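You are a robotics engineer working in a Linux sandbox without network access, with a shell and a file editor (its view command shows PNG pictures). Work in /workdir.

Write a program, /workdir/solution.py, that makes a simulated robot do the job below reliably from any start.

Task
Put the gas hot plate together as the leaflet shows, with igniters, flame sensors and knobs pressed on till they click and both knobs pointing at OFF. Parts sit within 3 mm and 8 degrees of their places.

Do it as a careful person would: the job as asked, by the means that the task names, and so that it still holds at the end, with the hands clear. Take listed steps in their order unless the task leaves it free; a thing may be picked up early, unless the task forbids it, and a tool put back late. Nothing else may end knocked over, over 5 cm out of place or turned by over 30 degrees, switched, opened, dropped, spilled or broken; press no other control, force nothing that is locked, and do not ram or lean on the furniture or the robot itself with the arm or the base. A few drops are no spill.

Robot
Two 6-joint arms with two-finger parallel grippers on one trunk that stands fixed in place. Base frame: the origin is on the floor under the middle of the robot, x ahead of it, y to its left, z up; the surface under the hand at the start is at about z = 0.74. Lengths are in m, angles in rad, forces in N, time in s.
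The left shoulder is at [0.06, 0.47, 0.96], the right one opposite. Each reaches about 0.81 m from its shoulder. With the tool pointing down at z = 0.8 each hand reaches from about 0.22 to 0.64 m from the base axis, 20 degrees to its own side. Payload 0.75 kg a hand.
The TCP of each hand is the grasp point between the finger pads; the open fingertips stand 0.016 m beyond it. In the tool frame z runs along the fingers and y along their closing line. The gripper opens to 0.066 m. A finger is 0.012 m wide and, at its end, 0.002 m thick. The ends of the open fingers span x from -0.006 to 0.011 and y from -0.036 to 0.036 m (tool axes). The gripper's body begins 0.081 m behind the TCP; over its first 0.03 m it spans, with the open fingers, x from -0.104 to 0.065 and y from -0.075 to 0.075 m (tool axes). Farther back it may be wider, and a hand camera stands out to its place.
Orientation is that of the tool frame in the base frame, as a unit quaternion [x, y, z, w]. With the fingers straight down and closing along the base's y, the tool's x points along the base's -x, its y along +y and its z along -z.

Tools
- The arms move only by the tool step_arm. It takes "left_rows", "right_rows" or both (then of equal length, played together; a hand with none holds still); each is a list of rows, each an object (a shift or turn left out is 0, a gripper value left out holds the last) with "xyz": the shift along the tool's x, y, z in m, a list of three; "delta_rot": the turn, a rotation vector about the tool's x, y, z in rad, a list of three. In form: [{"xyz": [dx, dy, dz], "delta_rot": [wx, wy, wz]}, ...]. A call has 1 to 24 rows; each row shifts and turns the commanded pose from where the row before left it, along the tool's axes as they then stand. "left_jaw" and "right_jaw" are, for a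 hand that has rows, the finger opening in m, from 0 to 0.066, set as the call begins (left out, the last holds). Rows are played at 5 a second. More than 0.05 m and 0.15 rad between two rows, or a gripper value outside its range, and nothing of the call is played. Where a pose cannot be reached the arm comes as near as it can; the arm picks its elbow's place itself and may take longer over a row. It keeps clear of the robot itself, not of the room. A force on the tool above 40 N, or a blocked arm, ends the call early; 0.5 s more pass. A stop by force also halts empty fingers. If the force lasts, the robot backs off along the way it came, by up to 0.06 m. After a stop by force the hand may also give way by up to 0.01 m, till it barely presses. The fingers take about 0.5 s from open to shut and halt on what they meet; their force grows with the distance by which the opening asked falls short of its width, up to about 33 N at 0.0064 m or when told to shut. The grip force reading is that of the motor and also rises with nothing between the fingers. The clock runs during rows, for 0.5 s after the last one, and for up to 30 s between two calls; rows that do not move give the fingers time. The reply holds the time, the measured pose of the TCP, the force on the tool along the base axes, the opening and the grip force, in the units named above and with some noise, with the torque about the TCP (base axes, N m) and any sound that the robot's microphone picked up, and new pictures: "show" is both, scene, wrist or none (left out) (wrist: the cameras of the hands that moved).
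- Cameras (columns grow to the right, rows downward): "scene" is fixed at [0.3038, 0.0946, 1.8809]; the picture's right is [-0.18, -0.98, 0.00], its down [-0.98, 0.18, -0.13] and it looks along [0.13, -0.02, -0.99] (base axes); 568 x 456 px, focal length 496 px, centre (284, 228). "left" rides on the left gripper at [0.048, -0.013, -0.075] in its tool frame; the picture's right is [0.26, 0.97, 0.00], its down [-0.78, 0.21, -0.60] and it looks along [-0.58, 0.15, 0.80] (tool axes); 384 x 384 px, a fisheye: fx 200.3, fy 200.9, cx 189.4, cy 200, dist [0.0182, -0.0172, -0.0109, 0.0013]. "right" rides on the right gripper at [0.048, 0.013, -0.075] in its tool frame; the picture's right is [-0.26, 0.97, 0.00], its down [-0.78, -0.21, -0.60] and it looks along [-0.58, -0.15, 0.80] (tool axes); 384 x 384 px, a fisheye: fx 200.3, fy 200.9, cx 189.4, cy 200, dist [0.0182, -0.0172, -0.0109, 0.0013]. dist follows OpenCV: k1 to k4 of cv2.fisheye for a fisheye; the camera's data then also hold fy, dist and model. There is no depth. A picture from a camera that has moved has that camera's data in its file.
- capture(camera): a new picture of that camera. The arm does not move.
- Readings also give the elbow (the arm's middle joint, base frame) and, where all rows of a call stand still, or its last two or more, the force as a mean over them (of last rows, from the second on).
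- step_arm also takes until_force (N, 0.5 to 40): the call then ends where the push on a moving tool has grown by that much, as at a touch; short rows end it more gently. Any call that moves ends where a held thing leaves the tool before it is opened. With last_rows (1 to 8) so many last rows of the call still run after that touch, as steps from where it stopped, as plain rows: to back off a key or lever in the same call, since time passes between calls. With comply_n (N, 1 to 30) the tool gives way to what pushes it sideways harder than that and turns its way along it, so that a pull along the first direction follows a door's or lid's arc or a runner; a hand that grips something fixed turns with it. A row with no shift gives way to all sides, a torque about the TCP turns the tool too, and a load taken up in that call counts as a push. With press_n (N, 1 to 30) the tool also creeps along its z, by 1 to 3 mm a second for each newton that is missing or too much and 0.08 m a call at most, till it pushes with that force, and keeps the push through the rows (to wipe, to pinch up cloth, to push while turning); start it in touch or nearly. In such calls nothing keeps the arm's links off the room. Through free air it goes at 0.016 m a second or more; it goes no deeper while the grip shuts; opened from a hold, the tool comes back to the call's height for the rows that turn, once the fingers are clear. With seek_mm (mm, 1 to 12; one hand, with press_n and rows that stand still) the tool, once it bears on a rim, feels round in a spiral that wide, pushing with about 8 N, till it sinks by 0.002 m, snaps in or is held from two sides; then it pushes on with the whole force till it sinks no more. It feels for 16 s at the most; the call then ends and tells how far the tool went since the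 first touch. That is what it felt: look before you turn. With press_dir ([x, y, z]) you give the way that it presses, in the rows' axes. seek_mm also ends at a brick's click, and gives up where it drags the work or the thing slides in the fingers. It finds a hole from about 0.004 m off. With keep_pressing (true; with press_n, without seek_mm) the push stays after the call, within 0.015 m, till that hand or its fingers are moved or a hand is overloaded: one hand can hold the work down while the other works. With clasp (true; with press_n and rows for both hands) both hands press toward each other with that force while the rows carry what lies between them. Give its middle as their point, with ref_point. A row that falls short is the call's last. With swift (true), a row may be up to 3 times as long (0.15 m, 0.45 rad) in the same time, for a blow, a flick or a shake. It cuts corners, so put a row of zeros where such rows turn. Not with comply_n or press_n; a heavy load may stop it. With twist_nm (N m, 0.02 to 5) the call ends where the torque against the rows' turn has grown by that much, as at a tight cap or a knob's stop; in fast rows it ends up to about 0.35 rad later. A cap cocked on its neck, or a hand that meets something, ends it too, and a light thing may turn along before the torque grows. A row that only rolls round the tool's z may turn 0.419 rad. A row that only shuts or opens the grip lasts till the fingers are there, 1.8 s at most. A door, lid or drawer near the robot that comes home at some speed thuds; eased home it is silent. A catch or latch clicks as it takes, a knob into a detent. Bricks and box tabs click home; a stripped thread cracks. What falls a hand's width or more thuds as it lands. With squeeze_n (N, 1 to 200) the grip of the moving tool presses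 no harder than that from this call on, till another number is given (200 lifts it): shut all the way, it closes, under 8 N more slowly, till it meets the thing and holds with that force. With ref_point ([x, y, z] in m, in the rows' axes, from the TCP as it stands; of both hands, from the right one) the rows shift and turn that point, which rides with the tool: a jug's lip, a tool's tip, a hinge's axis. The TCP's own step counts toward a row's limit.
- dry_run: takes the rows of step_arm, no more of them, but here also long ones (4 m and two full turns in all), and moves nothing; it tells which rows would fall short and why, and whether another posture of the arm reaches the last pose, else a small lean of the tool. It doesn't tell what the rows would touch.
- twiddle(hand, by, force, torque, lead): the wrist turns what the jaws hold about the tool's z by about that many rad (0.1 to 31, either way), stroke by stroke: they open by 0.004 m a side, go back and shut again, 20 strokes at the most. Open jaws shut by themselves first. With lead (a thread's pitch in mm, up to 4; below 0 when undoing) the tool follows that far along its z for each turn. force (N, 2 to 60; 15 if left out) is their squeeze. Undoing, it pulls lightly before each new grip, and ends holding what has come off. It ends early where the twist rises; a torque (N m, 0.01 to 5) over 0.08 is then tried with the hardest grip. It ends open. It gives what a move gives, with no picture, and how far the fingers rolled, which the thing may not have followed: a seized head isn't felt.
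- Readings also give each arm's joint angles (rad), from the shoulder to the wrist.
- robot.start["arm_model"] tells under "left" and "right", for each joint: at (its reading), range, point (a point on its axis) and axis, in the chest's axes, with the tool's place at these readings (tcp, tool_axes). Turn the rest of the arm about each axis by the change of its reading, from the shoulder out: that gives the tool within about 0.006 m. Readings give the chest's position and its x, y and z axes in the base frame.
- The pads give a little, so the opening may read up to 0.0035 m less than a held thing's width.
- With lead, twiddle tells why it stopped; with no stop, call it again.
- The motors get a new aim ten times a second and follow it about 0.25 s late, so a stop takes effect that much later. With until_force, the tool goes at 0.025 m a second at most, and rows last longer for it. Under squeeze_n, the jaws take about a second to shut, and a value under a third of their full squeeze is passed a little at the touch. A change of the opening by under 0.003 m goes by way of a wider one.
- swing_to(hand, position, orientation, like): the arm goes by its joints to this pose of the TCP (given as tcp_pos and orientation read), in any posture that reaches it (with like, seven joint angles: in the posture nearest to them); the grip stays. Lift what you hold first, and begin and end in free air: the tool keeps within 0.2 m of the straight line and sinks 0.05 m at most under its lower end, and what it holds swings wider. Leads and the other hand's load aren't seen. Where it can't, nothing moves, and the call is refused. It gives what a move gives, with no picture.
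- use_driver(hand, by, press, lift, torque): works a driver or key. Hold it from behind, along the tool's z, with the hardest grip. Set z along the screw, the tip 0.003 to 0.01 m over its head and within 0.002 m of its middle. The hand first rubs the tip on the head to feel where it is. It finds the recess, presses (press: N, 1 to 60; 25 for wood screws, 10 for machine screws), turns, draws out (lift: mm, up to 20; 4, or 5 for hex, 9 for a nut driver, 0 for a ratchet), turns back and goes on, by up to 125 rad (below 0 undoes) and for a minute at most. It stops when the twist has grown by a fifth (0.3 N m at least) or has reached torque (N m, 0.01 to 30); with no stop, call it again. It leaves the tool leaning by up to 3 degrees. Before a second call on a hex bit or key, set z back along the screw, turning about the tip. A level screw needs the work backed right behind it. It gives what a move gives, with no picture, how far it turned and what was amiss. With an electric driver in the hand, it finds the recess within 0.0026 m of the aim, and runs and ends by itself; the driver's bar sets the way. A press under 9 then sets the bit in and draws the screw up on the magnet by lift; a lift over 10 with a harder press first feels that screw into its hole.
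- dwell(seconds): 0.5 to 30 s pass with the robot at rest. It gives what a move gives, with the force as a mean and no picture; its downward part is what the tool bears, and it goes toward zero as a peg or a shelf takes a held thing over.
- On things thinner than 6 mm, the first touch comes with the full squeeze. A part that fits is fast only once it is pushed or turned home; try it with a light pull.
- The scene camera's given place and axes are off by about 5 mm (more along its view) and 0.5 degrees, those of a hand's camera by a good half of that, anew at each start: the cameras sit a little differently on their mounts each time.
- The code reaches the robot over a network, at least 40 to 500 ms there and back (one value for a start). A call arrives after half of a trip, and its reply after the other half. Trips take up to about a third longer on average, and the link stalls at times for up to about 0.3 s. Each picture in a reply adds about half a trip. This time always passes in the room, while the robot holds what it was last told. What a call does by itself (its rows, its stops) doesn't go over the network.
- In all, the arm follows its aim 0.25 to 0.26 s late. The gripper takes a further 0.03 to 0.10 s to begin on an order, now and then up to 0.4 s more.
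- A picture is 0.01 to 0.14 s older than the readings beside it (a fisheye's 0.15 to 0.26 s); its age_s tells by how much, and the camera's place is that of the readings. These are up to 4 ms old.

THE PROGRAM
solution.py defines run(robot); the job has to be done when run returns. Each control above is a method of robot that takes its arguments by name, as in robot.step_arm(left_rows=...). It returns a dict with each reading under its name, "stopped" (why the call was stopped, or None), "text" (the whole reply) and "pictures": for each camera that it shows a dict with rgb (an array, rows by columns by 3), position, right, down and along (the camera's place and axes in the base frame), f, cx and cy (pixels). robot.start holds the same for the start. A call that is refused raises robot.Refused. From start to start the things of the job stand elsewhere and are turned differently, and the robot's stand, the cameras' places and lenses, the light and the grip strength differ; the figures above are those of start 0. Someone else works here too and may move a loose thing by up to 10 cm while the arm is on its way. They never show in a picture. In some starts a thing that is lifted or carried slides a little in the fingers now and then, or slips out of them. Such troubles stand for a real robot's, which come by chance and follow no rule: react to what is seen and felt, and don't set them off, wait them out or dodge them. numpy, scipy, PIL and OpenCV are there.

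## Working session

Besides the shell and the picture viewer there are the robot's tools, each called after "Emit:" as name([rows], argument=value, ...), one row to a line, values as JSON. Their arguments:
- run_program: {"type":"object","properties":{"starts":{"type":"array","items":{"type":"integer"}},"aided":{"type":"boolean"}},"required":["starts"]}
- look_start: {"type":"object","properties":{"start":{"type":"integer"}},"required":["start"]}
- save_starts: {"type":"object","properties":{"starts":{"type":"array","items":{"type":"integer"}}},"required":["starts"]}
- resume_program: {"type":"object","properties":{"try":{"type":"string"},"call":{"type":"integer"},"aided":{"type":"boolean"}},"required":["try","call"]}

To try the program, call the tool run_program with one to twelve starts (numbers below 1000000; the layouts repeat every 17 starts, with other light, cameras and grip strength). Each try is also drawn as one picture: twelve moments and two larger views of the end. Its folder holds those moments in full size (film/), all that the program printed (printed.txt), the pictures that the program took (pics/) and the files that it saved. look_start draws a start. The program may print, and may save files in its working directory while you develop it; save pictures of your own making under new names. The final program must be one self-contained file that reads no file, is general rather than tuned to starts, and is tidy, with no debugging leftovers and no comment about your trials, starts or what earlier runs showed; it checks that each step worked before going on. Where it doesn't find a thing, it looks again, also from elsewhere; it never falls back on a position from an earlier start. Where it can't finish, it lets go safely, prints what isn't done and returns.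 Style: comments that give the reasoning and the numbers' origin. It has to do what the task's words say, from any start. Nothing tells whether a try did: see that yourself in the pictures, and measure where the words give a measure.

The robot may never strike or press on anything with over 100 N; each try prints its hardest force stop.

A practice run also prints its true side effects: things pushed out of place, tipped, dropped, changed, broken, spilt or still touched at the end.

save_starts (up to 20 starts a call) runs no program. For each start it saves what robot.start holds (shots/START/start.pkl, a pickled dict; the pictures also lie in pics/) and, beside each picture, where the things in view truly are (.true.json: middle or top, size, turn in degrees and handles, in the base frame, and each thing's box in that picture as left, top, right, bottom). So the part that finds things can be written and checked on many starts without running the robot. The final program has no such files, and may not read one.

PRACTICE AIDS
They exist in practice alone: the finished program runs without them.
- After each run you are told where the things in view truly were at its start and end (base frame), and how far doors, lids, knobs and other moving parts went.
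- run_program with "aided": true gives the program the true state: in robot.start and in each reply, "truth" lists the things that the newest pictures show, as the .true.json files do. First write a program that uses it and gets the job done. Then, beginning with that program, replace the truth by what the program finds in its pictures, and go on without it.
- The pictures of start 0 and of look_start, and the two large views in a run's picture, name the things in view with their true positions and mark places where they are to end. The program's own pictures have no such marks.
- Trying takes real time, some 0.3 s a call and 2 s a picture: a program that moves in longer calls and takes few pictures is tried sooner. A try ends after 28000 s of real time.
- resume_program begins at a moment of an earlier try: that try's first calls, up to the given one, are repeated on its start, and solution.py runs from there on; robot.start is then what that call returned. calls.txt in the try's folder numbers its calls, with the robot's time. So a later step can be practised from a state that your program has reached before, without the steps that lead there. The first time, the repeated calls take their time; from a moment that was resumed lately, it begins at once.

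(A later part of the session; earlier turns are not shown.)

```bash
cd /workdir && cat src/e_arm* src/f_rig*
```

```text
# ---------------------------------------------------------------- arms

class Chain:
    """An arm's kinematics: waist, shoulder, elbow, forearm roll, wrist pitch, tool roll."""

    REAL = [0, 1, 3, 4, 5, 6]    # the robot lists a seventh joint, which doesn't move

    def __init__(self, start, side):
        model = start['arm_model'][side]
        points = np.array(model['point'])[self.REAL] + start['chest position']
        self.shoulder = points[1]
        self.upper, self.fore = norm(points[2] - points[1]), norm(points[4] - points[2])
        self.hand = norm(np.add(model['tcp'], start['chest position']) - points[4])
        # The upper arm is cranked: it leans forward by this much at a reading of zero.
        self.crank = np.pi - np.arccos(unit(points[1] - points[2]) @ unit(points[4] - points[2]))
        self.crank = model['at'][3] - self.crank
        self.limits = np.array(model['range'])[self.REAL]
        self.signs = np.array([-1, 1, 1, -1, 1, -1]) if side == 'left' else np.ones(6)

    def pose(self, q):
        waist, upper, fore = rot(Z * q[0]), q[1] + self.crank, q[1] + q[2]
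        R = waist @ rot(Y * fore) @ rot(Z * q[3]) @ rot(Y * q[4]) @ rot(Z * q[5])
        wrist = [self.upper * np.sin(upper) + self.fore * np.sin(fore), 0,
                 self.upper * np.cos(upper) + self.fore * np.cos(fore)]
        return frame(R, self.shoulder + waist @ wrist + self.hand * R[:, 2])

    def joints(self, pose, near=None):
        """The elbow-up joints nearest to near, else those with the wrist pitched forward.
        A pose too far off gives the stretched arm."""
        wrist = pos(pose) - self.hand * pose[:3, 2] - self.shoulder
        cos = (wrist @ wrist - self.upper ** 2 - self.fore ** 2) / (2 * self.upper * self.fore)
        elbow, waist = np.arccos(np.clip(cos, -1, 1)), np.arctan2(wrist[1], wrist[0])
        upper = (np.arctan2(np.hypot(wrist[0], wrist[1]), wrist[2])
                 - np.arctan2(self.fore * np.sin(elbow), self.upper + self.fore * np.cos(elbow)))
        W = (rot(Z * waist) @ rot(Y * (upper + elbow))).T @ pose[:3, :3]
        roll, pitch = np.arctan2(W[1, 2], W[0, 2]), np.arccos(np.clip(W[2, 2], -1, 1))
        spin = np.arctan2(W[2, 1], -W[2, 0])
        if near is None:
            near = np.zeros(6)
        elif abs(wrap(roll - near[3])) > np.pi / 2:
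            roll, pitch, spin = roll + np.pi, -pitch, spin + np.pi
        return np.array([waist, upper - self.crank, elbow + self.crank,
                         near[3] + wrap(roll - near[3]), pitch, near[5] + wrap(spin - near[5])])

    def slopes(self, q):
        """How the tool shifts and turns with each joint, a column for each."""
        return np.array([between(self.pose(q), self.pose(q + 1e-6 * joint)) for joint in np.eye(6)]).T / 1e-6

    def loads(self, q):
        """Levers (m) by which the arm's weight bears on each joint."""
        upper, fore = self.upper * np.sin(q[1] + self.crank), self.fore * np.sin(q[1] + q[2])
        hand = self.hand * (np.sin(q[1] + q[2]) * np.cos(q[4]) + np.cos(q[1] + q[2]) * np.sin(q[4]) * np.cos(q[3]))
        return np.array([0, upper + 0.55 * fore + 0.2 * hand, fore + 0.4 * hand, -hand * np.sin(q[3]), hand, 0])


class Arm:
    """Moves one arm along true poses, making up for its errors and its joints' friction."""

    # At rest a joint reads off its aim by LAG[0] + LAG[1] * lever after turning forward, and
    # by LAG[2] + LAG[3] * lever after turning back (rad; fitted to both arms at many postures).
    LAG = np.array([[-2.5, -3, 0, -2.5, -3.7, -3.5], [0, 21, 0, 100, 45, 0],
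                    [1, 11, 11, 2.5, 3.9, 2.5], [0, 94, 0, 60, 35, 0]]) * 1e-3

    STIFFNESS = np.array([43, 265, 227, 10, 37, 10])    # N m per rad, from pushes on the table

    def __init__(self, robot, side, errors):
        self.robot, self.side, self.chain = robot, side, Chain(robot.start, side)
        self.errors = errors           # joint zeros, base, camera mount, sag, the rest: see Rig
        self.note(robot.start)
        self.aim = self.read           # the pose that the rows have commanded so far
        self.adrift = True             # whether that is known only roughly
        self.nominal_mount = inv(self.read) @ View(robot.start['pictures'][side]).read
        self.way = np.ones(6)          # 1 where a joint last turned forward, else -1
        self.learned = np.zeros((2, 6))
        self.clicked = False
        self.seen_at = self.q          # the joints at the last picture
        self.grip = None               # what it holds, and how

    def note(self, reply):
        self.reply = reply
        self.read = frame(Rotation.from_quat(reply[self.side + '_orientation']).as_matrix(),
                          reply[self.side + '_tcp_pos'])
        coarse = np.array(reply[self.side + '_joint angles'])[Chain.REAL] * self.chain.signs
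        self.q = self.chain.joints(self.read, coarse)
        self.jaw = reply[self.side + '_gripper_width']

    def slack(self, q):
        return self.errors[:6] + np.r_[0, self.errors[18:20], 0, 0, 0] * self.chain.loads(q)

    def pose_at(self, q):
        pose = about(self.errors[6:12], self.chain.shoulder) @ self.chain.pose(q + self.slack(q))
        return moved(pose, self.errors[20:])

    def joints_for(self, pose, near=None):
        pose = inv(about(self.errors[6:12], self.chain.shoulder)) @ moved(pose, -self.errors[20:])
        q = self.chain.joints(pose, near)
        return q - self.slack(q)

    @property
    def pose(self):
        return self.pose_at(self.q)

    @property
    def holds(self):
        """Whether the shut fingers have anything between them; the ring's wall reads 1.8 mm."""
        return self.jaw > 0.8 * MM

    @property
    def mount(self):
        return moved(self.nominal_mount, self.errors[12:18])

    def lag(self, q):
        forward, back = self.LAG[::2] + self.LAG[1::2] * self.chain.loads(q) + self.learned
        return np.where(self.way > 0, forward, back)

    def rows_to(self, aim):
        """Rows that take the commanded pose there, within a row's 0.05 m and 0.15 rad."""
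        begin, change = self.aim, between(self.aim, aim)
        count = int(max(norm(change[:3]) / 0.048, norm(change[3:]) / 0.145)) + 1
        rows = []
        for k in range(1, count + 1):
            last, self.aim = self.aim, moved(begin, change * k / count)
            step = inv(last) @ self.aim
            rows.append({'xyz': pos(step).tolist(), 'delta_rot': rvec(step).tolist()})
        return rows

    def play(self, rows, jaw=None, picture=False, **options):
        """Plays rows and tells whether all of them ran."""
        if jaw is not None:
            options[self.side + '_jaw'] = float(np.clip(jaw, 0, JAW_OPEN))
        for first in range(0, len(rows), 24):
            show = 'wrist' if picture and first + 24 >= len(rows) else 'none'
            options[self.side + '_rows'] = rows[first:first + 24]
            self.note(self.robot.step_arm(show=show, **options))
            for sound in re.findall('snap|click|pop', self.reply.get('heard', '')):
                self.clicked = sound != 'pop'
            if self.reply['stopped'] or 'out of reach' in self.reply['text']:
                # The rows no longer tell where the command stands; it is near the reading.
                self.aim, self.adrift = self.read, True
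                return False
        return True

    def swing(self, q):
        """Goes to these joints in free air. Unlike rows, this sets the command outright."""
        aim = self.chain.pose(q - self.lag(q))
        like = np.insert(q * self.chain.signs, 2, 0).tolist()
        try:
            self.note(self.robot.swing_to(hand=self.side, position=pos(aim).tolist(), like=like,
                                          orientation=Rotation.from_matrix(aim[:3, :3]).as_quat().tolist()))
        except self.robot.Refused:
            return
        self.adrift = bool(self.reply['stopped'])
        self.aim = self.read if self.adrift else aim

    def follow(self, path, rest=0, **options):
        """Goes through joint positions, one for each row, and rests for some rows."""
        rows, last = [], self.q
        for q in path:
            self.way = np.where(np.abs(q - last) > 0.0005, np.sign(q - last), self.way)
            rows += self.rows_to(self.chain.pose(q - self.lag(q)))
            last = q
        done = self.play(rows + [STILL] * rest, **options)
        if done and rest:
            miss = np.clip(self.q - last, -0.015, 0.015)
            self.learned = (self.learned + miss * (0.45 + 0.25 * np.outer([1, -1], self.way))).clip(-0.025, 0.025)
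        return done

    def line(self, poses, step=0.03, begin=None):
        """Joint positions along straight lines through poses."""
        path = [self.q if begin is None else begin]
        for pose in poses:
            here = self.pose_at(path[-1])
            change = between(here, pose)
            count = int(max(norm(change[:3]) / step, norm(change[3:]) / (4 * step))) + 1
            for k in range(1, count + 1):
                path.append(self.joints_for(moved(here, change * k / count), path[-1]))
        return path[1:]

    def travel(self, goal, level, jaw=None, **options):
        """Up, across by the joints and down to the goal; hand and load pass above the level."""
        dots = np.vstack([solid.corners for solid in fingers(JAW_OPEN) + BODY])
        if self.grip:
            dots = np.vstack([dots, at(self.grip.pose, self.grip.part.kind.dots)])

        def raised(pose):
            return shift(Z * max(0, level - at(pose, dots)[:, 2].min())) @ pose

        path = self.line([raised(self.pose)], 0.04)
        if self.adrift:
            self.follow(path)
            self.swing(path[-1])
            path = [self.q]
        first, last = path[-1], self.joints_for(raised(goal))
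        count = int(np.abs((last - first) * [1, 1, 1, 0.7, 0.7, 0.7]).max() / 0.08) + 1
        for q in np.linspace(first, last, count + 1)[1:-1]:
            path.append(self.joints_for(raised(self.pose_at(q)), q))
        return self.follow(path + [last] + self.line([goal], 0.02, last), jaw=jaw, **options)

    def creep(self, goal, step):
        """Joint positions for a short move. The shoulder's friction is worth 25 mm of command,
        so it isn't turned back for a trifle: the other joints stand in for it."""
        q = self.joints_for(goal, self.q)
        back = self.q[1] - q[1]
        if 0 < back < 0.012:
            slopes = self.chain.slopes(q) / np.array([0.3 * MM, 0.3 * MM, MM, DEG, DEG, DEG])[:, None]
            q += back * np.insert(np.linalg.lstsq(np.delete(slopes, 1, 1), -slopes[:, 1], rcond=None)[0], 1, 1)
        return list(np.linspace(self.q, q, 2 + int(norm(pos(goal) - pos(self.pose)) / step))[1:])

    def ease(self, goal, picture=False):
        """A short, slow move. Each one scatters by about half a millimetre, so it tries again."""
        for _ in range(4):
            if not self.follow(self.creep(goal, 0.008), rest=2):
                return False
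            if norm((pos(goal) - pos(self.pose)) * [1, 1, 0.5]) < 0.8 * MM:
                break
        return not picture or self.play([STILL], picture=True)

    def land(self, goal):
        """Sinks to the goal, aims so far beyond it that the soft joints push with 2 N, and
        takes the push back, so that the hand stays put when it lets go."""
        path = self.creep(goal, 0.003)
        self.follow(path + [path[-1] - 2 * self.chain.slopes(path[-1])[2] / self.STIFFNESS] * 3)
        return self.follow([self.q] * 2)

    def seek(self, force):
        """Feels round for the hole that lies below and pushes the part home."""
        self.play([STILL] * 2, press_n=force, press_dir=(-self.read[2, :3]).tolist(), seek_mm=4)
        self.aim, self.adrift = self.read, True

    def withdraw(self, distance, **options):
        """Goes straight up with a load, else out along the open fingers."""
        way = Z if self.grip else way_out(self.pose)
        return self.follow(self.line([shift(way * distance) @ self.pose], 0.007), rest=2, **options)

    def heading_to(self, point):
        return np.arctan2(*(point - self.chain.shoulder)[1::-1])


STILL = {'xyz': [0, 0, 0]}


# ---------------------------------------------------------------- calibration

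class Rig:
    """A Kalman filter for the arms' and cameras' errors and the places of case and board.

    Every picture is fitted to the outlines of the case, the mat and the fingers. Fixed joint
    zeros, base pose, camera mount and sag then explain the readings to about 1 mm; what is
    left goes into a shift of the hand that fades as the arm moves on.
    """

    ARMS = {'left': slice(0, 26), 'right': slice(26, 52)}
    SCENE, CASE, BOARD = slice(52, 58), slice(58, 61), slice(61, 64)
    REST = np.array([0.8 * MM] * 3 + [0.17 * DEG] * 3)

    def __init__(self, robot):
        self.robot, self.state = robot, np.zeros(64)
        # The task gives 2 to 6 degrees for the hands and 5 mm and 0.5 degrees for the cameras.
        arm = np.r_[[0.02] * 3, [0.045] * 3, [0.005] * 3, [0.008] * 3, [0.0035] * 3, [0.004] * 3,
                    0.03, 0.03, self.REST]
        self.cov = np.diag(np.r_[arm, arm, 0.005, 0.005, 0.015, [0.009] * 3, np.ones(6)] ** 2)
        self.arms = {side: Arm(robot, side, self.state[part]) for side, part in self.ARMS.items()}

    def forget(self, part, deviations):
        self.cov[part, :] = self.cov[:, part] = 0
        self.cov[part, part] = np.diag(np.square(deviations))

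    @property
    def case(self):
        x, y, yaw = self.state[self.CASE]
        return frame(rot(Z * yaw), (x, y, CASE_Z))

    @property
    def board(self):
        x, y, yaw = self.state[self.BOARD]
        return frame(rot(Z * yaw), (x, y, BOARD_Z))

    def camera(self, view):
        if view.hand is None:
            return moved(view.read, self.state[self.SCENE])
        return view.hand.pose_at(view.q) @ view.hand.mount

    def observe(self, view, shape, place, others=(), least=0.45, pixels=25):
        """Fits a shape that stands at place() and learns from the fit if it is good."""
        view.pose, guess = self.camera(view), place()
        slopes = np.zeros((6, len(self.state)))
        for i, value in enumerate(self.state.copy()):
            self.state[i] += 1e-6
            change = view.pose @ inv(self.camera(view)) @ place() @ inv(guess)
            self.state[i] = value
            slopes[:, i] = between(view.pose, change @ view.pose) / 1e-6
        cov = slopes @ self.cov @ slopes.T + spread(0.02, 0.01)
        fit = Fit([view], shape, guess, cov, others, pos(view.pose))
        doubt = fit.doubt()
        if doubt > 1.5:
            fit.search()
        fit.settle((3, 2, 1.5))
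        if fit.quality < least or fit.support < pixels:
            return None
        gain = self.cov @ slopes.T @ np.linalg.inv(cov)
        self.state += gain @ fit.offset()
        self.cov -= gain @ (cov - np.linalg.inv(fit.information)) @ gain.T
        view.pose = self.camera(view)
        return fit

    def view(self, arm):
        """The arm's newest picture, at the camera pose that the filter expects."""
        view = View(arm.reply['pictures'][arm.side])
        view.hand, view.q, view.jaw = arm, arm.q, arm.jaw
        rest = slice(self.ARMS[arm.side].stop - 6, self.ARMS[arm.side].stop)
        kept, arm.seen_at = 0.9 * np.exp(-norm(arm.q - arm.seen_at) / 0.8), arm.q
        self.state[rest] *= kept
        self.cov[rest] *= kept
        self.cov[:, rest] *= kept
        self.cov[rest, rest] += np.diag(self.REST ** 2) * (1 - kept ** 2)
        view.pose = self.camera(view)
        return view

    def mask_fingers(self, view):
        mask, t = np.zeros(view.clear.shape, np.uint8), np.linspace(0, 1, 7)[:, None, None, None]
        for solid in fingers(view.jaw):
            chords = (solid.corners[:, None] * t + solid.corners * (1 - t)).reshape(-1, 3)
            uv = view.pixels(at(inv(view.hand.mount), chords))
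            cv2.fillConvexPoly(mask, cv2.convexHull(np.rint(uv).astype(np.int32)), 1)
        view.clear &= cv2.dilate(mask, np.ones((5, 5), np.uint8)) == 0
        view.clear[368:] = False    # the gripper's body
```

```bash
cd /workdir && cat src/g_find* src/h_plan*
```

```text
# ---------------------------------------------------------------- finding things

def grid(low, high, pitch, z=0.0):
    x, y = np.meshgrid(np.arange(low[0], high[0], pitch), np.arange(low[1], high[1], pitch), indexing='ij')
    return np.dstack([x, y, np.full_like(x, z)])


def log_colours(view, points):
    """In logarithms, differences between places don't depend on exposure or colour cast."""
    uv = view.project(points)
    return np.log(sample(view.rgb.astype(np.float32), uv) + 8), view.shows(uv)


def beyond(points, pose, half):
    """How far points lie outside a rectangle, seen from above; below zero inside."""
    return (np.abs(at(inv(pose), points)[..., :2]) - half).max(-1)


def floor_under(points, rig, inset=0.0):
    return np.select([beyond(points, rig.case, CASE_HALF) < -inset, beyond(points, rig.board, BOARD_HALF) < -inset],
                     [CASE_Z, BOARD_Z], TABLE_Z)


def find_rectangle(view, z, half, tone, around, reach):
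    """x, y and yaw at which a rectangle's inside has most more of a tone than its outside."""
    pitch = 4 * MM
    points = grid(around - 0.7, around + 0.7, pitch, z)
    image, seen = log_colours(view, points)
    image = image @ TONES[tone]
    image = np.clip(image, *np.percentile(image[seen], (50, 96)))
    image = (image - image.min()) * seen
    near = np.abs(points[..., :2] - around).max(-1) < reach
    offsets, best = grid([-0.48] * 2, [0.481] * 2, pitch), (-np.inf,)
    for yaw in np.arange(-30, 31, 2) * DEG:
        outside = beyond(offsets, turn(Z * yaw), half)
        inner, outer = (-0.03 < outside) & (outside < 0), (0 < outside) & (outside < 0.03)
        score = np.where(near, cv2.filter2D(image, -1, inner / inner.sum() - outer / outer.sum()), -1)
        best = max(best, (score.max(), *points.reshape(-1, 3)[score.argmax(), :2], yaw))
    return np.array(best[1:])


# Brightness, red over green and green over blue, as logarithms of the ratio to the mat's.
COLOUR_AXES = np.array([[1 / 3, 1, 0], [1 / 3, -1, 1], [1 / 3, 0, -1]], np.float32)
COLOURS = {ANY: ((0.2, 0.24, -0.11), (2, 0.12, 0.15)), DARK: ((-0.6, 0.25, -0.12), (0.6, 0.1, 0.12)),
           LIGHT: ((0.65, 0.21, -0.1), (0.35, 0.1, 0.12)), BRASS: ((-0.1, 0.42, 0.68), (0.8, 0.2, 0.35)),
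           COPPER: ((-0.35, 0.52, 0.25), (0.5, 0.2, 0.25))}


class Overview:
    """Views blended into one picture from above, in colours relative to the mat's.
    The loose parts that are known already are left out."""

    PITCH = 2 * MM

    def __init__(self, bench, views, height):
        rig = bench.rig
        known = np.vstack([np.zeros(3)] + [at(part.pose, part.kind.dots) for part in bench.parts if part.seat is None])
        self.points = at(rig.board, grid((-0.25, -0.60), (0.32, 0.50), self.PITCH))
        floor = floor_under(self.points, rig)
        self.points[..., 2] = np.where(floor == CASE_Z, CASE_Z + 0.012, BOARD_Z) + height
        total, self.weight = np.zeros(self.points.shape, np.float32), np.full(floor.shape, 1e-6, np.float32)
        for view in map(copy.copy, views):
            covered = np.zeros(view.clear.shape, np.uint8)
            uv = view.project(known)
            covered[tuple(np.rint(uv[view.shows(uv)]).astype(int).T[::-1])] = 1
            view.clear = view.clear & (cv2.dilate(covered, np.ones((5, 5) if view.hand else (3, 3), np.uint8)) == 0)
            colours, seen = log_colours(view, self.points)
            seen[seen] = unhidden(self.points[seen], pos(view.pose), [(CASE[:2], rig.case)])
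            mat = seen & (floor == BOARD_Z)
            if mat.sum() > 500:
                # Near, steep views count most; each fades out toward its borders.
                sight = pos(view.pose) - self.points
                sharpness = view.focal[0] * MM * sight[..., 2] / (sight * sight).sum(-1)
                fade = cv2.distanceTransform(seen.astype(np.uint8), cv2.DIST_L2, 3).clip(0, 8) / 8
                weight = (fade ** 2 * sharpness ** 3 * (1 if view.hand else 0.1)).astype(np.float32)
                total += (colours - np.median(colours[mat], 0)) * weight[..., None]
                self.weight += weight
        nearest = ndimage.distance_transform_edt(self.weight < 1e-3, return_distances=False, return_indices=True)
        self.image = (total / self.weight[..., None])[tuple(nearest)]

    def score(self, kind):
        """How well a round patch of the kind's colour stands out on nearly all sides."""
        body, *around = (radius * MM / self.PITCH for radius in kind.radii)
        image = cv2.GaussianBlur(self.image, (0, 0), 0.7) @ COLOUR_AXES
        mean, deviation = COLOURS[kind.tone]
        likely = np.exp(-0.5 * (((image - mean) / deviation) ** 2).sum(-1)) * (self.weight > 1e-3)
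        steps = []
        for angle in evenly(16):
            def slid(picture, radius):
                way = np.c_[np.eye(2), radius * np.array([np.cos(angle), np.sin(angle)])]
                return cv2.warpAffine(picture.astype(np.float32), way, picture.shape[1::-1])
            own = slid(image, body)
            step = np.min([np.linalg.norm(own - slid(image, radius), axis=-1) for radius in around], 0)
            steps.append(slid(likely, body) * step / (step + 0.2))
        return np.sort(steps, 0)[2:9].mean(0)


class Part:
    def __init__(self, kind, pose):
        self.kind, self.pose, self.seat, self.clicked = kind, pose, None, False

    @property
    def middle(self):
        return at(self.pose, self.kind.middle)


class Bench:
    """What lies where."""

    def __init__(self, rig):
        self.rig, self.parts = rig, []
        self.mishaps = []      # the arms and holds that have failed with the present part
        self.dismissed = []    # the parts that weren't where they were thought to be

    def loose(self, kind):
        return [part for part in self.parts if part.kind is kind and part.seat is None]

    def seated(self, seat):
        return next((part for part in self.parts if part.seat is seat), None)

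    def dismiss(self, part):
        self.parts.remove(part)
        self.dismissed.append(part)

    def follow_case(self):
        for part in self.parts:
            if part.seat is not None:
                part.pose = self.rig.case @ part.seat

    def near(self, point, reach, but=None):
        """The things that may hide something around a point."""
        things = [(CASE if beyond(point, self.rig.case, CASE_HALF) < 0 else CASE[:2], self.rig.case)]
        if beyond(point, self.rig.board, BOARD_HALF) > 0:
            things.append((BOARD, self.rig.board))
        return things + [(part.kind.shape, part.pose) for part in self.parts
                         if part is not but and norm(part.middle - point) < reach + part.kind.radius]

    def dots(self, but=None):
        """Points on the case and on the parts."""
        return np.vstack([at(self.rig.case, CASE_DOTS)]
                         + [at(part.pose, part.kind.dots) for part in self.parts if part is not but])

    def unlikely(self, kind, pose, prop):
        """Counts against a pose that floats higher than a prop could hold it, or sticks in board
        or case by more than a fit errs."""
        depth = max(-solid.distance(at(inv(place) @ pose, kind.dots))
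                    for solid, place in ((BOARD[0], self.rig.board), (CASE[1], self.rig.case)))
        gap = self.gap_under(kind, pose)
        return 0.5 * ((gap - np.clip(gap, 0, prop)) / (1.5 * MM)) ** 2 + 3 * max(0, depth / MM - 1) ** 2

    def gap_under(self, kind, pose):
        dots = at(pose, kind.dots)
        # What is near a step may be on either side of it; no part lies above the floor at its middle.
        floor = np.minimum(floor_under(dots, self.rig, 2 * MM), floor_under(dots.mean(0), self.rig))
        return (dots[:, 2] - floor).min()

    def lowered(self, kind, axes, point):
        pose = frame(axes, point) @ shift(-kind.middle)
        return shift(-Z * self.gap_under(kind, pose)) @ pose

    def spot(self, kind, views, point, but=None):
        """The best fit near a point, among all the ways in which the kind can lie."""
        views = [view for view in views if view.shows(view.project(point))]
        views = sorted(views, key=lambda view: norm(pos(view.pose) - point) / view.focal[0])[:3]
        if not views:
            return Fit(views, kind.shape, shift(point), np.eye(6))
        others, finalists, dots = self.near(point, kind.radius + 0.03, but), [], self.dots(but)
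        # A part that has fallen may lie on whatever stands here.
        under = dots[apart(dots, point) < kind.radius, 2] - floor_under(point, self.rig)
        for lean, prop in itertools.product(kind.leans, {0.0, under[under > 2 * MM].max(initial=0)}):
            # On its foot or on its side a part lies level; over an edge its slant is open.
            level = not (prop or 0 < lean < 1)
            cov = spread((5, 5, 1.5), (1, 1, 10)) if level else spread((5, 5, 3 + prop / MM / 3), (9, 9, 10))
            fits = []
            for toward, yaw in itertools.product(evenly(12 if lean > 1 else 6 if lean else 1), kind.yaws):
                pose = self.lowered(kind, rot(rot(Z * toward) @ Y * lean) @ rot(Z * yaw), point)
                pose = shift(Z * prop / 2) @ pose
                fits.append(Fit(views[:2], kind.shape, pose, cov, others, at(pose, kind.middle)).search(128, 4))
            fits = sorted(fits, key=lambda fit: -fit.merit)[:3]
            if but and prop and not lean:
                fits.append(Fit(views, kind.shape, but.pose, spread(2, 4), others, but.middle))
            for fit in fits:
                fit.views = views
                fit.search().settle()
            if lean > 1:
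                # A lying pin looks much the same end for end.
                pose = max(fits, key=lambda fit: fit.merit).pose
                pose = about(np.r_[0, 0, 0, Z * np.pi], at(pose, 0.77 * kind.middle)) @ pose
                fits.append(Fit(views, kind.shape, pose, cov / 4, others, at(pose, kind.middle)).search().settle())
            for fit in fits:
                fit.merit -= self.unlikely(kind, fit.pose, prop) + 3 * (lean > 0) + 3 * (prop > 0)
            finalists += fits
        return max(finalists, key=lambda fit: fit.merit)

    def missing(self, kind):
        return len(kind.seats) - sum(part.kind is kind for part in self.parts)

    def candidates(self, kind, score, points, views):
        """Fits the kind where its colour stands out most, till enough fits are beyond doubt."""
        peaks = (score == ndimage.maximum_filter(score, 11)) & (score > max(0.1, 0.4 * score.max()))
        sure = 0
        for count, i in enumerate(np.argsort(-score[peaks])[:10]):
            if sure >= self.missing(kind) and count > self.missing(kind) + (kind.radius < 0.03):
                return
            fit = self.spot(kind, views, points[peaks][i])
            # A few edge points fit anywhere, and from afar a pin has few; so colour counts too.
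            share = fit.quality * fit.support / (fit.support + 10)
            sure += share > (0.6 if 0.01 < kind.radius < 0.03 else 0.45)
            yield share + score[peaks][i], kind, fit

    def find(self, views, around=None):
        """Looks for the missing parts, everywhere or only for clear ones around a point.
        Large ones go first, as they hide others; those that look alike compete for places."""
        for lot in ((*HEADS, GRATE, RING), (*CAPS, KNOB), (IGNITER, SENSOR)):
            lot, finds = [kind for kind in lot if self.missing(kind)], []
            if not lot:
                continue
            overviews = [Overview(self, views, height * MM) for height in (-4, 8, 20)]
            points = overviews[1].points
            if around is None:
                usual = (beyond(points, self.rig.board, BOARD_HALF) < 0.05) & (points[..., 2] < CASE_Z)
                odds = np.where(usual & self.free(points), 1, 0.7)
            else:
                odds = np.clip(1 - (apart(points, around) / 0.2) ** 2, 0, 1)
            for kind in lot:
                score = np.max([overview.score(kind) for overview in overviews], 0) * odds * self.free(points, kind)
                for part in self.dismissed:
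                    score[apart(points, part.middle) < 0.012] *= 0.6 if part.kind is kind else 1
                finds += self.candidates(kind, score, points, views)
            for _, kind, fit in sorted(finds, key=lambda find: -find[0]):
                clear = fit.quality > (0.28 if around is None else 0.55) and fit.support > 12
                if clear and self.missing(kind) and self.free(at(fit.pose, kind.middle), kind):
                    self.parts.append(Part(kind, fit.pose))

    def free(self, points, kind=None, but=None):
        """Which places are on the table and not taken by a known part. A part of a given kind
        may have fallen into a hollow one, or onto one of another colour."""
        x, y, _ = np.moveaxis(at(inv(self.rig.board), points), -1, 0)
        free = (x > TABLE_FRONT) & (y < TABLE_LEFT)
        for part in self.parts:
            if part is not but and (kind in (None, part.kind) or part.kind.tone == kind.tone and part.kind is not GRATE):
                free &= apart(points, part.middle) > part.kind.radius
        return free


# ---------------------------------------------------------------- planning

def way_out(tool):
    """Upward, as far as the open fingers allow: square to their closing line."""
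    return unit(Z - tool[:3, 1] * tool[2, 1])


def squared_up(kind, pose):
    """A round part's frame may be turned at will; this one makes its y level, if it leans."""
    if not kind.round:
        return pose
    ahead = pose[:3, :3].T @ (-Z if lean_of(pose) > 10 * DEG else X)
    return pose @ turn(Z * np.arctan2(ahead[1], ahead[0]))


class Planner:
    """Chooses arm, hold and place for moving one part. Costs are infinite for what can't be."""

    # The joints' ends with a margin, an elbow that stays bent and a wrist that never lines up
    # with the forearm: there the rows would swing the arm round.
    LOW = np.array([-1.8, -1.2, 0.55, -2.3, 0.27, -2.92])
    HIGH = np.array([1.8, 1.18, 2.65, 2.3, 2.08, 2.92])

    def __init__(self, bench, part):
        self.bench, self.part, self.rig = bench, part, bench.rig
        self.dots = bench.dots(but=part)

    def strain(self, arm, tool):
        """The cost of the joints' posture at a pose, on the way out of it and high above it."""
        q, costs = None, []
        for offset in (0 * Z, way_out(tool) * HOVER, Z * max(0.05, 0.92 - tool[2, 3])):
            q = arm.joints_for(shift(offset) @ tool, q)
            room = np.minimum(q - self.LOW, self.HIGH - q)
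            if room.min() < 0:
                return np.inf
            costs.append(((1 - room / 0.3).clip(0) ** 2).sum() + 0.15 * q[3] ** 2 + 0.05 * q[5] ** 2)
        return 2 * np.mean(costs)

    def gaps(self, tool, jaw, dots):
        """How near the wedges, and the rest of the hand, come to anything."""
        solids, local = fingers(jaw) + BODY, at(inv(tool), dots)
        for group, own in zip((solids[:2], solids[2:]), hand_dots(jaw)):
            near = local[((local > own.min(0) - 0.02) & (local < own.max(0) + 0.02)).all(1)]
            gap = min(solid.distance(near) for solid in group)
            for bulk, pose in ((CASE_BULK, self.rig.case), (BOARD_BULK, self.rig.board), (ROOM_BULK, EYE)):
                placed = at(inv(pose) @ tool, own)
                gap = min(gap, *(solid.distance(placed) for solid in bulk))
            yield gap

    def crowding(self, tool, jaw, pose):
        """The cost of the open hand at a part with this pose, and on its way out."""
        dots = np.vstack([self.dots, at(pose, self.part.kind.dots)])
        dots = dots[np.linalg.norm(dots - pos(tool), axis=1) < 0.2]
        worst = 0.0
        for out in (0, 0.012, 0.03):
            tips, rest = self.gaps(shift(way_out(tool) * out) @ tool, jaw, dots)
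            if tips < 0.5 * MM or rest < 2 * MM:
                return np.inf
            worst = max(worst, 3 * max(0, 1 - tips / 0.005) ** 2 + 4 * max(0, 1 - rest / 0.018) ** 2)
        return worst

    def reach(self, arm, hold, jaw, pose, bound=np.inf):
        """Cost and tool pose for the best of the part's turns; hold is the tool in its frame."""
        tools = [pose @ each @ hold for each in self.part.kind.turns]
        # With the closing line level, the fingers meet the part together.
        strains = [self.strain(arm, tool) + 3 * tool[2, 1] ** 2 for tool in tools]
        best = np.inf, None
        for i in np.argsort(strains):
            if strains[i] >= min(best[0], bound):
                break
            cost = strains[i] + self.crowding(tools[i], jaw, pose)
            if cost < best[0]:
                best = cost, tools[i]
        return best

    def grasps(self, pose):
        """All ways to take the part at a pose, the cheapest first."""
        pose, grasps = squared_up(self.part.kind, pose), []
        for arm, hold in itertools.product(self.rig.arms.values(), self.part.kind.holds):
            cost, tool = self.reach(arm, hold.pose, hold.jaw, pose)
            if tool is not None:
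                grasps.append(Move(cost + hold.cost + 2 * self.bench.mishaps.count((arm, hold)), arm, hold, tool))
        return sorted(grasps, key=lambda grasp: grasp.cost)

    def move(self, grasps, end, bound=np.inf):
        """The best of the grasps with which the part can be set down at a pose."""
        best = Move(bound)
        for grasp in grasps:
            if grasp.cost < best.cost:
                cost = self.reach(grasp.arm, grasp.hold.pose, grasp.hold.jaw, end, best.cost - grasp.cost)[0]
                if grasp.cost + cost < best.cost:
                    best = grasp._replace(cost=grasp.cost + cost)
        return best

    def spots(self, arm):
        """Free, flat places, first those where the arm can take the part with any tilt."""
        kind, rig = self.part.kind, self.rig
        points = at(rig.board, grid(-BOARD_HALF, BOARD_HALF, 0.01).reshape(-1, 3))
        points[:, 2] = floor_under(points, rig)
        standing = np.vstack([self.dots[self.dots[:, 2] > CASE_Z + MM], self.dots[len(CASE_DOTS):],
                              at(rig.board, np.c_[PEGS, 0 * PEGS[:, 0]] * MM)])
        room = np.min([-beyond(points, rig.board, BOARD_HALF) - 0.01, np.abs(beyond(points, rig.case, CASE_HALF)),
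                       KDTree(standing[:, :2]).query(points[:, :2])[0]], 0) - kind.radius
        cost = (np.abs(apart(points, arm.chain.shoulder) - 0.52) / 0.04
                + apart(points, self.part.middle) / 0.1 - np.minimum(room, 0.025) / 0.01)
        cost[(room < 0.008) | ~self.bench.free(points, but=self.part)] = np.inf
        while np.isfinite(cost.min()):
            point = points[cost.argmin()]
            cost[np.linalg.norm(points - point, axis=1) < 0.025] = np.inf
            yield frame(rot(Z * yaw_of(rig.case)), point)

    def route(self, seat):
        """The next move toward a seat: straight there, or to a spot for a better hold."""
        target, grasps = self.rig.case @ seat, self.grasps(self.part.pose)
        best = self.move(grasps, target)
        if best.cost > DETOUR and grasps:
            arm = min(self.rig.arms.values(), key=lambda arm: norm(pos(target) - arm.chain.shoulder))
            firsts = [self.move(grasps[:8], spot, best.cost - DETOUR / 2)._replace(spot=spot)
                      for spot in itertools.islice(self.spots(arm), 80)]
            # Setting down costs half a detour; spots further down the list cost a little more.
            for _, first in sorted(enumerate(firsts), key=lambda pair: pair[1].cost + 0.05 * pair[0])[:4]:
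                if first.arm:
                    cost = first.cost + DETOUR / 2 + self.move(self.grasps(first.spot), target).cost
                    if cost < best.cost:
                        best = first._replace(cost=cost)
        return best

    def landing(self, arm, seat):
        """Where a held part is to go, and the tool's pose there. If it sits too badly in the
        fingers for its place, that is a free spot: upright if possible, else as it hangs."""
        grip, kind = arm.grip, self.part.kind
        if seat is not None and grip.failures < 3:
            place = self.rig.case @ seat if grip.move.spot is None else grip.move.spot
            tool = self.reach(arm, inv(grip.pose), grip.move.hold.jaw, place)[1]
            if tool is not None:
                return grip.move.spot, tool
        spots = list(itertools.islice(self.spots(arm), 40))
        hanging = pointing(arm.heading_to(self.part.middle), 15 * DEG) @ grip.pose[:3, :3]
        for spot in spots + [self.bench.lowered(kind, hanging, pos(spot)) for spot in spots]:
            tool = self.reach(arm, inv(grip.pose), grip.move.hold.jaw, spot)[1]
            if tool is not None:
                return spot, tool
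        return None, None


Move = collections.namedtuple('Move', 'cost arm hold tool spot', defaults=[None] * 4)
HOVER = 0.045   # how far from a hold the hand stops for a first look
DETOUR = 8      # beyond this cost, setting the part down for a new hold is worth a thought


@functools.lru_cache(16)
def hand_dots(jaw):
    solids = fingers(jaw) + BODY
    return [np.vstack([solid.dots() for solid in group]) for group in (solids[:2], solids[2:])]
```

```bash
cd /workdir && cat src/i_job*
```

```text
# ---------------------------------------------------------------- the job

class Mishap(Exception):
    """A step didn't work; it can be tried again."""


def insist(worked, trouble):
    if not worked:
        raise Mishap(trouble)


def turned_like(kind, pose, like):
    """Of the poses that look the same as this one, the nearest to another."""
    own = inv(pose) @ like
    angle = np.arctan2(own[1, 0] - own[0, 1], own[0, 0] + own[1, 1])
    return pose @ turn(Z * (angle if kind.round else angle - wrap(angle, 2 * np.pi / len(kind.turns))))


class Grip:
    """A part in the fingers. Its pose in the tool's frame is checked in every picture."""

    # The pads centre the part and square it to themselves; it can only slide and swing between them.
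    FIRM, SLID = spread((0.8, 0.5, 0.8), (2.5, 2.5, 3)), spread((4, 0.7, 4), (3, 9, 3))

    def __init__(self, part, move, guess):
        self.part, self.move, self.guess, self.pose = part, move, guess, guess
        self.cov, self.views, self.failures = self.FIRM, [], 0

    def fit(self, views, guess, cov):
        # The many edge points of a large part err together, so the pads get more say.
        firm = min(1, 0.008 / self.part.kind.radius) ** 2
        return Fit(views, self.part.kind.shape, guess, cov * [1, firm, 1, firm, 1, 1], pivot=PAD)

    def watch(self, view, case):
        """Follows the part; case is the case's pose in the tool's frame."""
        view = copy.copy(view)
        view.pose, view.clear, view.blinds = view.hand.mount, view.lens, [(fingers(view.jaw), EYE), (CASE, case)]
        same = self.fit([view], self.pose, self.FIRM).settle((3, 2, 1.5))
        slid = self.fit([view], self.pose, self.SLID).search().settle()
        # Where contrast is poor, a wrong pose can fit up to about half of the outline.
        if slid.quality > max(same.quality + 0.15, 0.5) and slid.merit > same.merit + 3:
            self.guess, self.pose, self.cov, self.views = self.pose, slid.pose, self.SLID, []
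        self.views.append(view)
        fit = self.fit(self.views[-3:], self.guess, self.cov)
        fit.pose = self.pose
        self.pose = fit.settle((3, 2, 1.5)).pose


class Job:
    # Hand poses for the survey: x, y in the board's frame, roll and tilt. The rolls and the
    # spread of reach let the filter tell the joints' errors apart.
    SURVEY = ((0.02, 0.11, 0, 8), (-0.09, 0.02, 25, 5), (-0.11, 0.19, -25, 0),
              (-0.10, 0.38, -20, 0), (0.09, 0.39, -10, 0), (0.06, 0.25, 30, 6))

    def __init__(self, robot):
        self.robot, self.rig = robot, Rig(robot)
        self.bench, self.arm, self.surveys = Bench(self.rig), None, 0
        self.last_known = None    # the place of a part that has just gone missing

    # ---- moving about

    @staticmethod
    def parking(arm):
        side = np.sign(arm.chain.shoulder[1])
        return frame(pointing(side * 0.35), arm.chain.shoulder * [1, 1, 0] + [0.21, side * 0.08, 1.03])

    def use(self, arm):
        """One arm works at a time; the other waits beside the table."""
        if self.arm not in (None, arm):
            self.arm.travel(self.parking(self.arm), 0.93)
        self.arm = arm
        return arm

    def level(self):
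        """A height that clears everything on the table."""
        held = self.arm.grip and self.arm.grip.part
        return 0.015 + max([CASE_Z + 0.018] + [at(part.pose, part.kind.dots)[:, 2].max()
                                               for part in self.bench.parts if part is not held])

    def shoot(self, point, roll=0.0, tilt=0.0):
        """Takes a picture from a point, or from as near to it as the arm reaches in comfort."""
        arm = self.arm
        out = (point - arm.chain.shoulder) * [1, 1, 0]
        point = point - out * (1 - np.clip(norm(out), 0.25, 0.555 + 0.19 * np.sin(tilt)) / norm(out))
        pose = frame(pointing(arm.heading_to(point) + roll, tilt), point)
        insist(arm.travel(pose, point[2] - 0.02, JAW_OPEN, rest=2, picture=True), 'the way to a view was blocked')
        return arm.reply

    # ---- looking

    def look(self):
        """Learns from the newest picture where the hand, its load and the case are."""
        arm, rig = self.arm, self.rig
        view = rig.view(arm)
        rig.mask_fingers(view)
        if arm.grip:
            insist(arm.holds, 'it left the fingers')
            arm.grip.watch(view, inv(arm.pose) @ rig.case)
            arm.grip.part.pose = arm.pose @ arm.grip.pose
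        parts = [(part.kind.shape, part.pose) for part in self.bench.parts]
        view.has_case = rig.observe(view, CASE, lambda: rig.case, parts) is not None
        rig.observe(view, MAT, lambda: rig.board, [(CASE[:2], rig.case)] + parts)
        view.board = rig.board
        self.bench.follow_case()
        return view

    def overlook(self):
        """Finds board and case in the scene camera's picture, with both hands out of the way."""
        self.use(None)
        rig, view = self.rig, View(self.robot.capture(camera='scene')['pictures']['scene'])
        rig.state[rig.BOARD] = find_rectangle(view, BOARD_Z, BOARD_HALF, GREEN, np.array([0.5, 0]), 0.25)
        rig.state[rig.CASE] = find_rectangle(view, CASE_Z, CASE_HALF, LIGHT, pos(rig.board)[:2], 0.18)
        for thing in (rig.CASE, rig.BOARD):
            rig.forget(thing, [0.008, 0.008, 0.03])
        rig.observe(view, CASE, lambda: rig.case)
        rig.observe(view, MAT, lambda: rig.board, [(CASE, rig.case)])
        self.bench.follow_case()
        view.board = rig.board
        return view

    def survey(self):
        """Each hand pictures its half of the board. That calibrates it and shows the parts.
        A repeated survey looks from other places."""
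        rig, views = self.rig, [self.overlook()]
        aside = rot(Z * 2.4 * self.surveys) @ X * 0.035 * (self.surveys > 0)
        self.surveys += 1
        for arm in rig.arms.values():
            self.use(arm)
            side = np.sign(arm.chain.shoulder[1])
            replies = [self.shoot(at(rig.board, [x, side * y, 0.178]) + aside, side * roll * DEG, tilt * DEG)
                       for x, y, roll, tilt in self.SURVEY]
            # Where each pixel takes its brightest value, the dark fingers stand before a light ground.
            view = rig.view(arm)
            view.rgb = np.max([reply['pictures'][arm.side]['rgb'] for reply in replies], 0)
            fit = rig.observe(view, fingers(view.jaw)[:2], lambda: arm.pose, least=0.85 ** self.surveys)
            insist(fit, 'the fingers cannot be made out')
            for reply in replies:
                arm.note(reply)
                views.append(self.look())
        for view in views:
            view.pose = rig.board @ inv(view.board) @ view.pose
        self.bench.parts = [part for part in self.bench.parts if part.seat is not None]
        self.bench.find(views)

    def circle(self, point, count):
        """Pictures of a point, from some sides."""
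        for angle in evenly(count):
            way = rot(Z * (self.arm.heading_to(point) + angle)) @ X
            self.shoot(np.r_[point[:2], BOARD_Z + 0.178] - 0.06 * way, 0.4 * np.sin(angle))
            yield self.look()

    def judge(self, part, seat, views):
        """Fits a part near its seat. Tells whether it is there, and within 2.3 mm and 5 degrees:
        the task's 3 mm and 8 degrees, less what the fit may err."""
        kind, place = part.kind, self.rig.case @ seat
        others = self.bench.near(part.middle, kind.radius + 0.03, part)
        cov = spread((2.5, 2.5, 0.4), (0.5, 0.5, 4))
        fit = Fit(views, kind.shape, place, cov, others).search().settle()
        if kind is KNOB:
            back = Fit(views, kind.shape, place @ turn(Z * np.pi), cov, others).search().settle()
            fit = back if back.merit > fit.merit + 3 else fit
        if not part.clicked:
            # A free fit is always a little better. For a part on a rim it is far better, and higher.
            free = Fit(views, kind.shape, part.pose, spread(4, 7), others, part.middle).search().settle()
            fit = free if free.support > 1.25 * fit.support and free.pose[2, 3] > place[2, 3] - MM else fit
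        part.pose = fit.pose
        miss = between(place, turned_like(kind, fit.pose, place))
        return fit.quality > 0.3, (part.clicked or norm(miss[:3]) < 2.3 * MM) and norm(miss[3:]) < 5 * DEG

    def confirm(self, part, seat, views):
        """Makes sure that a part is on its seat; in doubt, from two more sides."""
        if not all(self.judge(part, seat, views)):
            there, right = self.judge(part, seat, views + list(self.circle(part.middle, 2)))
            part.seat = None
            self.expect(part, there, 'it is not on its seat')
            insist(right, 'it does not sit right')
        part.seat = seat

    # ---- taking and placing

    def pick(self, part, seat):
        """Looks at the part from above, then from close by, and pinches it."""
        kind, bench, views = part.kind, self.bench, []
        for _ in range(4):
            move = Planner(bench, part).route(seat)
            self.expect(part, move.arm, 'no hold reaches it')
            arm, before = self.use(move.arm), part.pose
            bench.mishaps.append((arm, move.hold))
            hover = shift(way_out(move.tool) * HOVER) @ move.tool
            insist(arm.travel(hover, self.level(), move.hold.jaw, rest=2, picture=True), 'the way was blocked')
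            views = [view for view in views if view.hand is arm] + [self.look()]
            fit = bench.spot(kind, views, part.middle, part)
            change = between(before, turned_like(kind, fit.pose, before))
            same = norm(change[:3]) < 8 * MM and norm(change[3:]) < 8 * DEG
            # By chance a given pose fits up to 0.3 of the outline, and the best of all poses up to 0.5.
            self.expect(part, fit.quality > (0.3 if same else 0.5), 'it is not where it was')
            part.pose = turned_like(kind, fit.pose, before)
            if same:
                break
            bench.mishaps.pop()
        else:
            raise Mishap('its pose stays unclear')
        hold = inv(before) @ move.tool
        insist(arm.ease(shift(way_out(move.tool) * 0.016) @ part.pose @ hold, True), 'the hand was stopped')
        views.append(self.look())
        cov = spread((2, 2, 1), (0.5, 0.5, 3)) if lean_of(part.pose) < 3 * DEG else spread(2, 4)
        others = bench.near(part.middle, kind.radius + 0.03, part)
        fit = Fit(views[-2:], kind.shape, part.pose, cov, others, part.middle).search().settle()
        self.expect(part, fit.quality > 0.3, 'it has moved')
        part.pose = fit.pose
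        arm.ease(part.pose @ hold)
        miss = between(EYE, shift(-PAD) @ inv(arm.pose) @ part.pose @ hold @ shift(PAD))
        insist(norm(miss[:3]) < 4 * MM, 'the fingers met something')
        arm.play([STILL] * 3, 0)
        # The pads give by up to 3.5 mm.
        if not (arm.holds and -4 * MM < arm.jaw - move.hold.width < 2.5 * MM):
            arm.play([STILL] * 3, move.hold.jaw)
            raise Mishap('the fingers missed it')
        bench.mishaps.pop()
        part.clicked = False
        arm.grip = Grip(part, move, about(miss * [1, 0, 1, 0, 1, 0], PAD) @ inv(move.hold.pose))
        insist(arm.withdraw(0.025, picture=True), 'the lift was stopped')
        self.look()

    def expect(self, part, worked, trouble):
        """Where this fails, the part has to be found anew."""
        if not worked:
            self.bench.dismiss(part)
            self.last_known = part.middle
            raise Mishap(trouble)

    def put(self, seat):
        """Lines the held part up over its place by sight, lowers it and lets go."""
        arm, grip = self.arm, self.arm.grip
        part, kind = grip.part, grip.part.kind
        spot, tool = Planner(self.bench, part).landing(arm, seat)
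        insist(tool is not None, 'there is no place for it')
        grip.failures += 1

        def place():
            return self.rig.case @ seat if spot is None else spot

        def goal(rise):
            return shift(Z * rise) @ place() @ chosen @ inv(grip.pose)

        def miss():
            return pos(arm.pose @ grip.pose) - pos(place())

        chosen, rises = inv(place()) @ tool @ grip.pose, kind.rises if spot is None else [5 * MM]
        insist(arm.travel(goal(rises[0] + 0.02), self.level(), rest=2, picture=True), 'the way was cut short')
        if not self.look().has_case and spot is None and grip.failures == 1:
            self.overlook()
            self.use(arm)
            raise Mishap('the case is not where it was')
        for rise in rises:
            for _ in range(3):
                insist(arm.ease(goal(rise + 0.003), True), 'the hand was stopped')
                self.look()
                if norm(miss()[:2]) < 1.2 * MM:
                    break
        # A push bends the arm aside. That helps a part into a bore, but drags one that has play.
        wide, arm.clicked = kind.radius > 0.04, False
        insist(arm.ease(goal(MM)) if wide else arm.land(goal(0)), 'the hand was stopped')
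        if spot is None and kind.click:
            for force in (10, 18):
                if not arm.clicked and miss()[2] < (4 * MM if force > 10 else np.inf):
                    arm.seek(force)
            insist(arm.clicked, 'it did not click')
        elif spot is None:
            if miss()[2] > 3 * MM and not wide:
                arm.seek(6)
            insist(miss()[2] < 4.5 * MM, 'it caught on a rim')
        part.pose = arm.pose @ grip.pose
        self.release()
        part.clicked = kind.click and arm.clicked
        view = self.look()
        if spot is None:
            self.confirm(part, seat, [view])
            if kind.click and not part.clicked:
                part.seat = None
                raise Mishap('it popped off again')

    def release(self):
        arm = self.arm
        jaw, arm.grip = arm.grip.move.hold.jaw, None
        arm.play([STILL] * 3, jaw)
        arm.withdraw(0.035, picture=True)

    def recover(self):
        """Gets clear after a mishap, and notes where a lost part must have fallen."""
        arm = self.arm
        # A touch may have pushed the case.
        self.rig.cov[Rig.CASE, Rig.CASE] += np.diag([2 * MM, 2 * MM, 0.01]) ** 2
        if arm:
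            arm.learned[:] = 0
            if arm.grip and not arm.holds:
                self.bench.parts.remove(arm.grip.part)
                self.last_known, arm.grip = at(arm.pose @ arm.grip.pose, arm.grip.part.kind.middle), None
            arm.withdraw(0.03)

    def advance(self, kind, seat):
        """Takes the next step toward having a part on its seat."""
        point, self.last_known = self.last_known, None
        if self.arm and self.arm.grip:
            self.put(seat)
        elif point is not None:
            self.bench.find(list(self.circle(point, 3)), point)
        elif not self.bench.loose(kind):
            self.survey()
        else:
            self.pick(max(self.bench.loose(kind), key=lambda part: at(inv(self.rig.case), part.middle)[1] * seat[1, 3]), seat)

    def attempt(self, name, step, *details):
        try:
            step(*details)
        except (Mishap, self.robot.Refused, np.linalg.LinAlgError) as trouble:
            print(f'{name}: {trouble}')
            self.recover()

    def mount(self, kind, seat):
        self.bench.mishaps = []
        for _ in range(24):
            if not self.bench.seated(seat):
                self.attempt(kind.name, self.advance, kind, seat)
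        return self.bench.seated(seat)

    def inspect(self):
        """A last look at the parts that lie on top, in case later work has moved one."""
        for side, arm in enumerate(self.rig.arms.values()):
            self.use(arm)
            views = list(self.circle(at(self.rig.case, pos(GRATE.seats[side]) * [0, 0.7, 0]), 2))
            for kind in (GRATE, KNOB):
                self.confirm(self.bench.seated(kind.seats[side]), kind.seats[side], views)

    def work(self):
        for arm in self.rig.arms.values():
            arm.swing(arm.joints_for(self.parking(arm)))
        steps = [(kind, seat) for kind in LEAFLET_ORDER for seat in kind.seats]
        for _ in range(3):
            if not all(self.mount(kind, seat) for kind, seat in steps):
                break
            self.attempt('last look', self.inspect)
            if all(self.bench.seated(seat) for _, seat in steps):
                break
        for _ in range(3):
            if self.arm and self.arm.grip:
                self.attempt('setting down', self.put, None)
        self.use(None)
        left = [kind.name for kind, seat in steps if not self.bench.seated(seat)]
        print('Not on: ' + ', '.join(left) if left else 'The hot plate is put together.')


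def run(robot):
    Job(robot).work()
```

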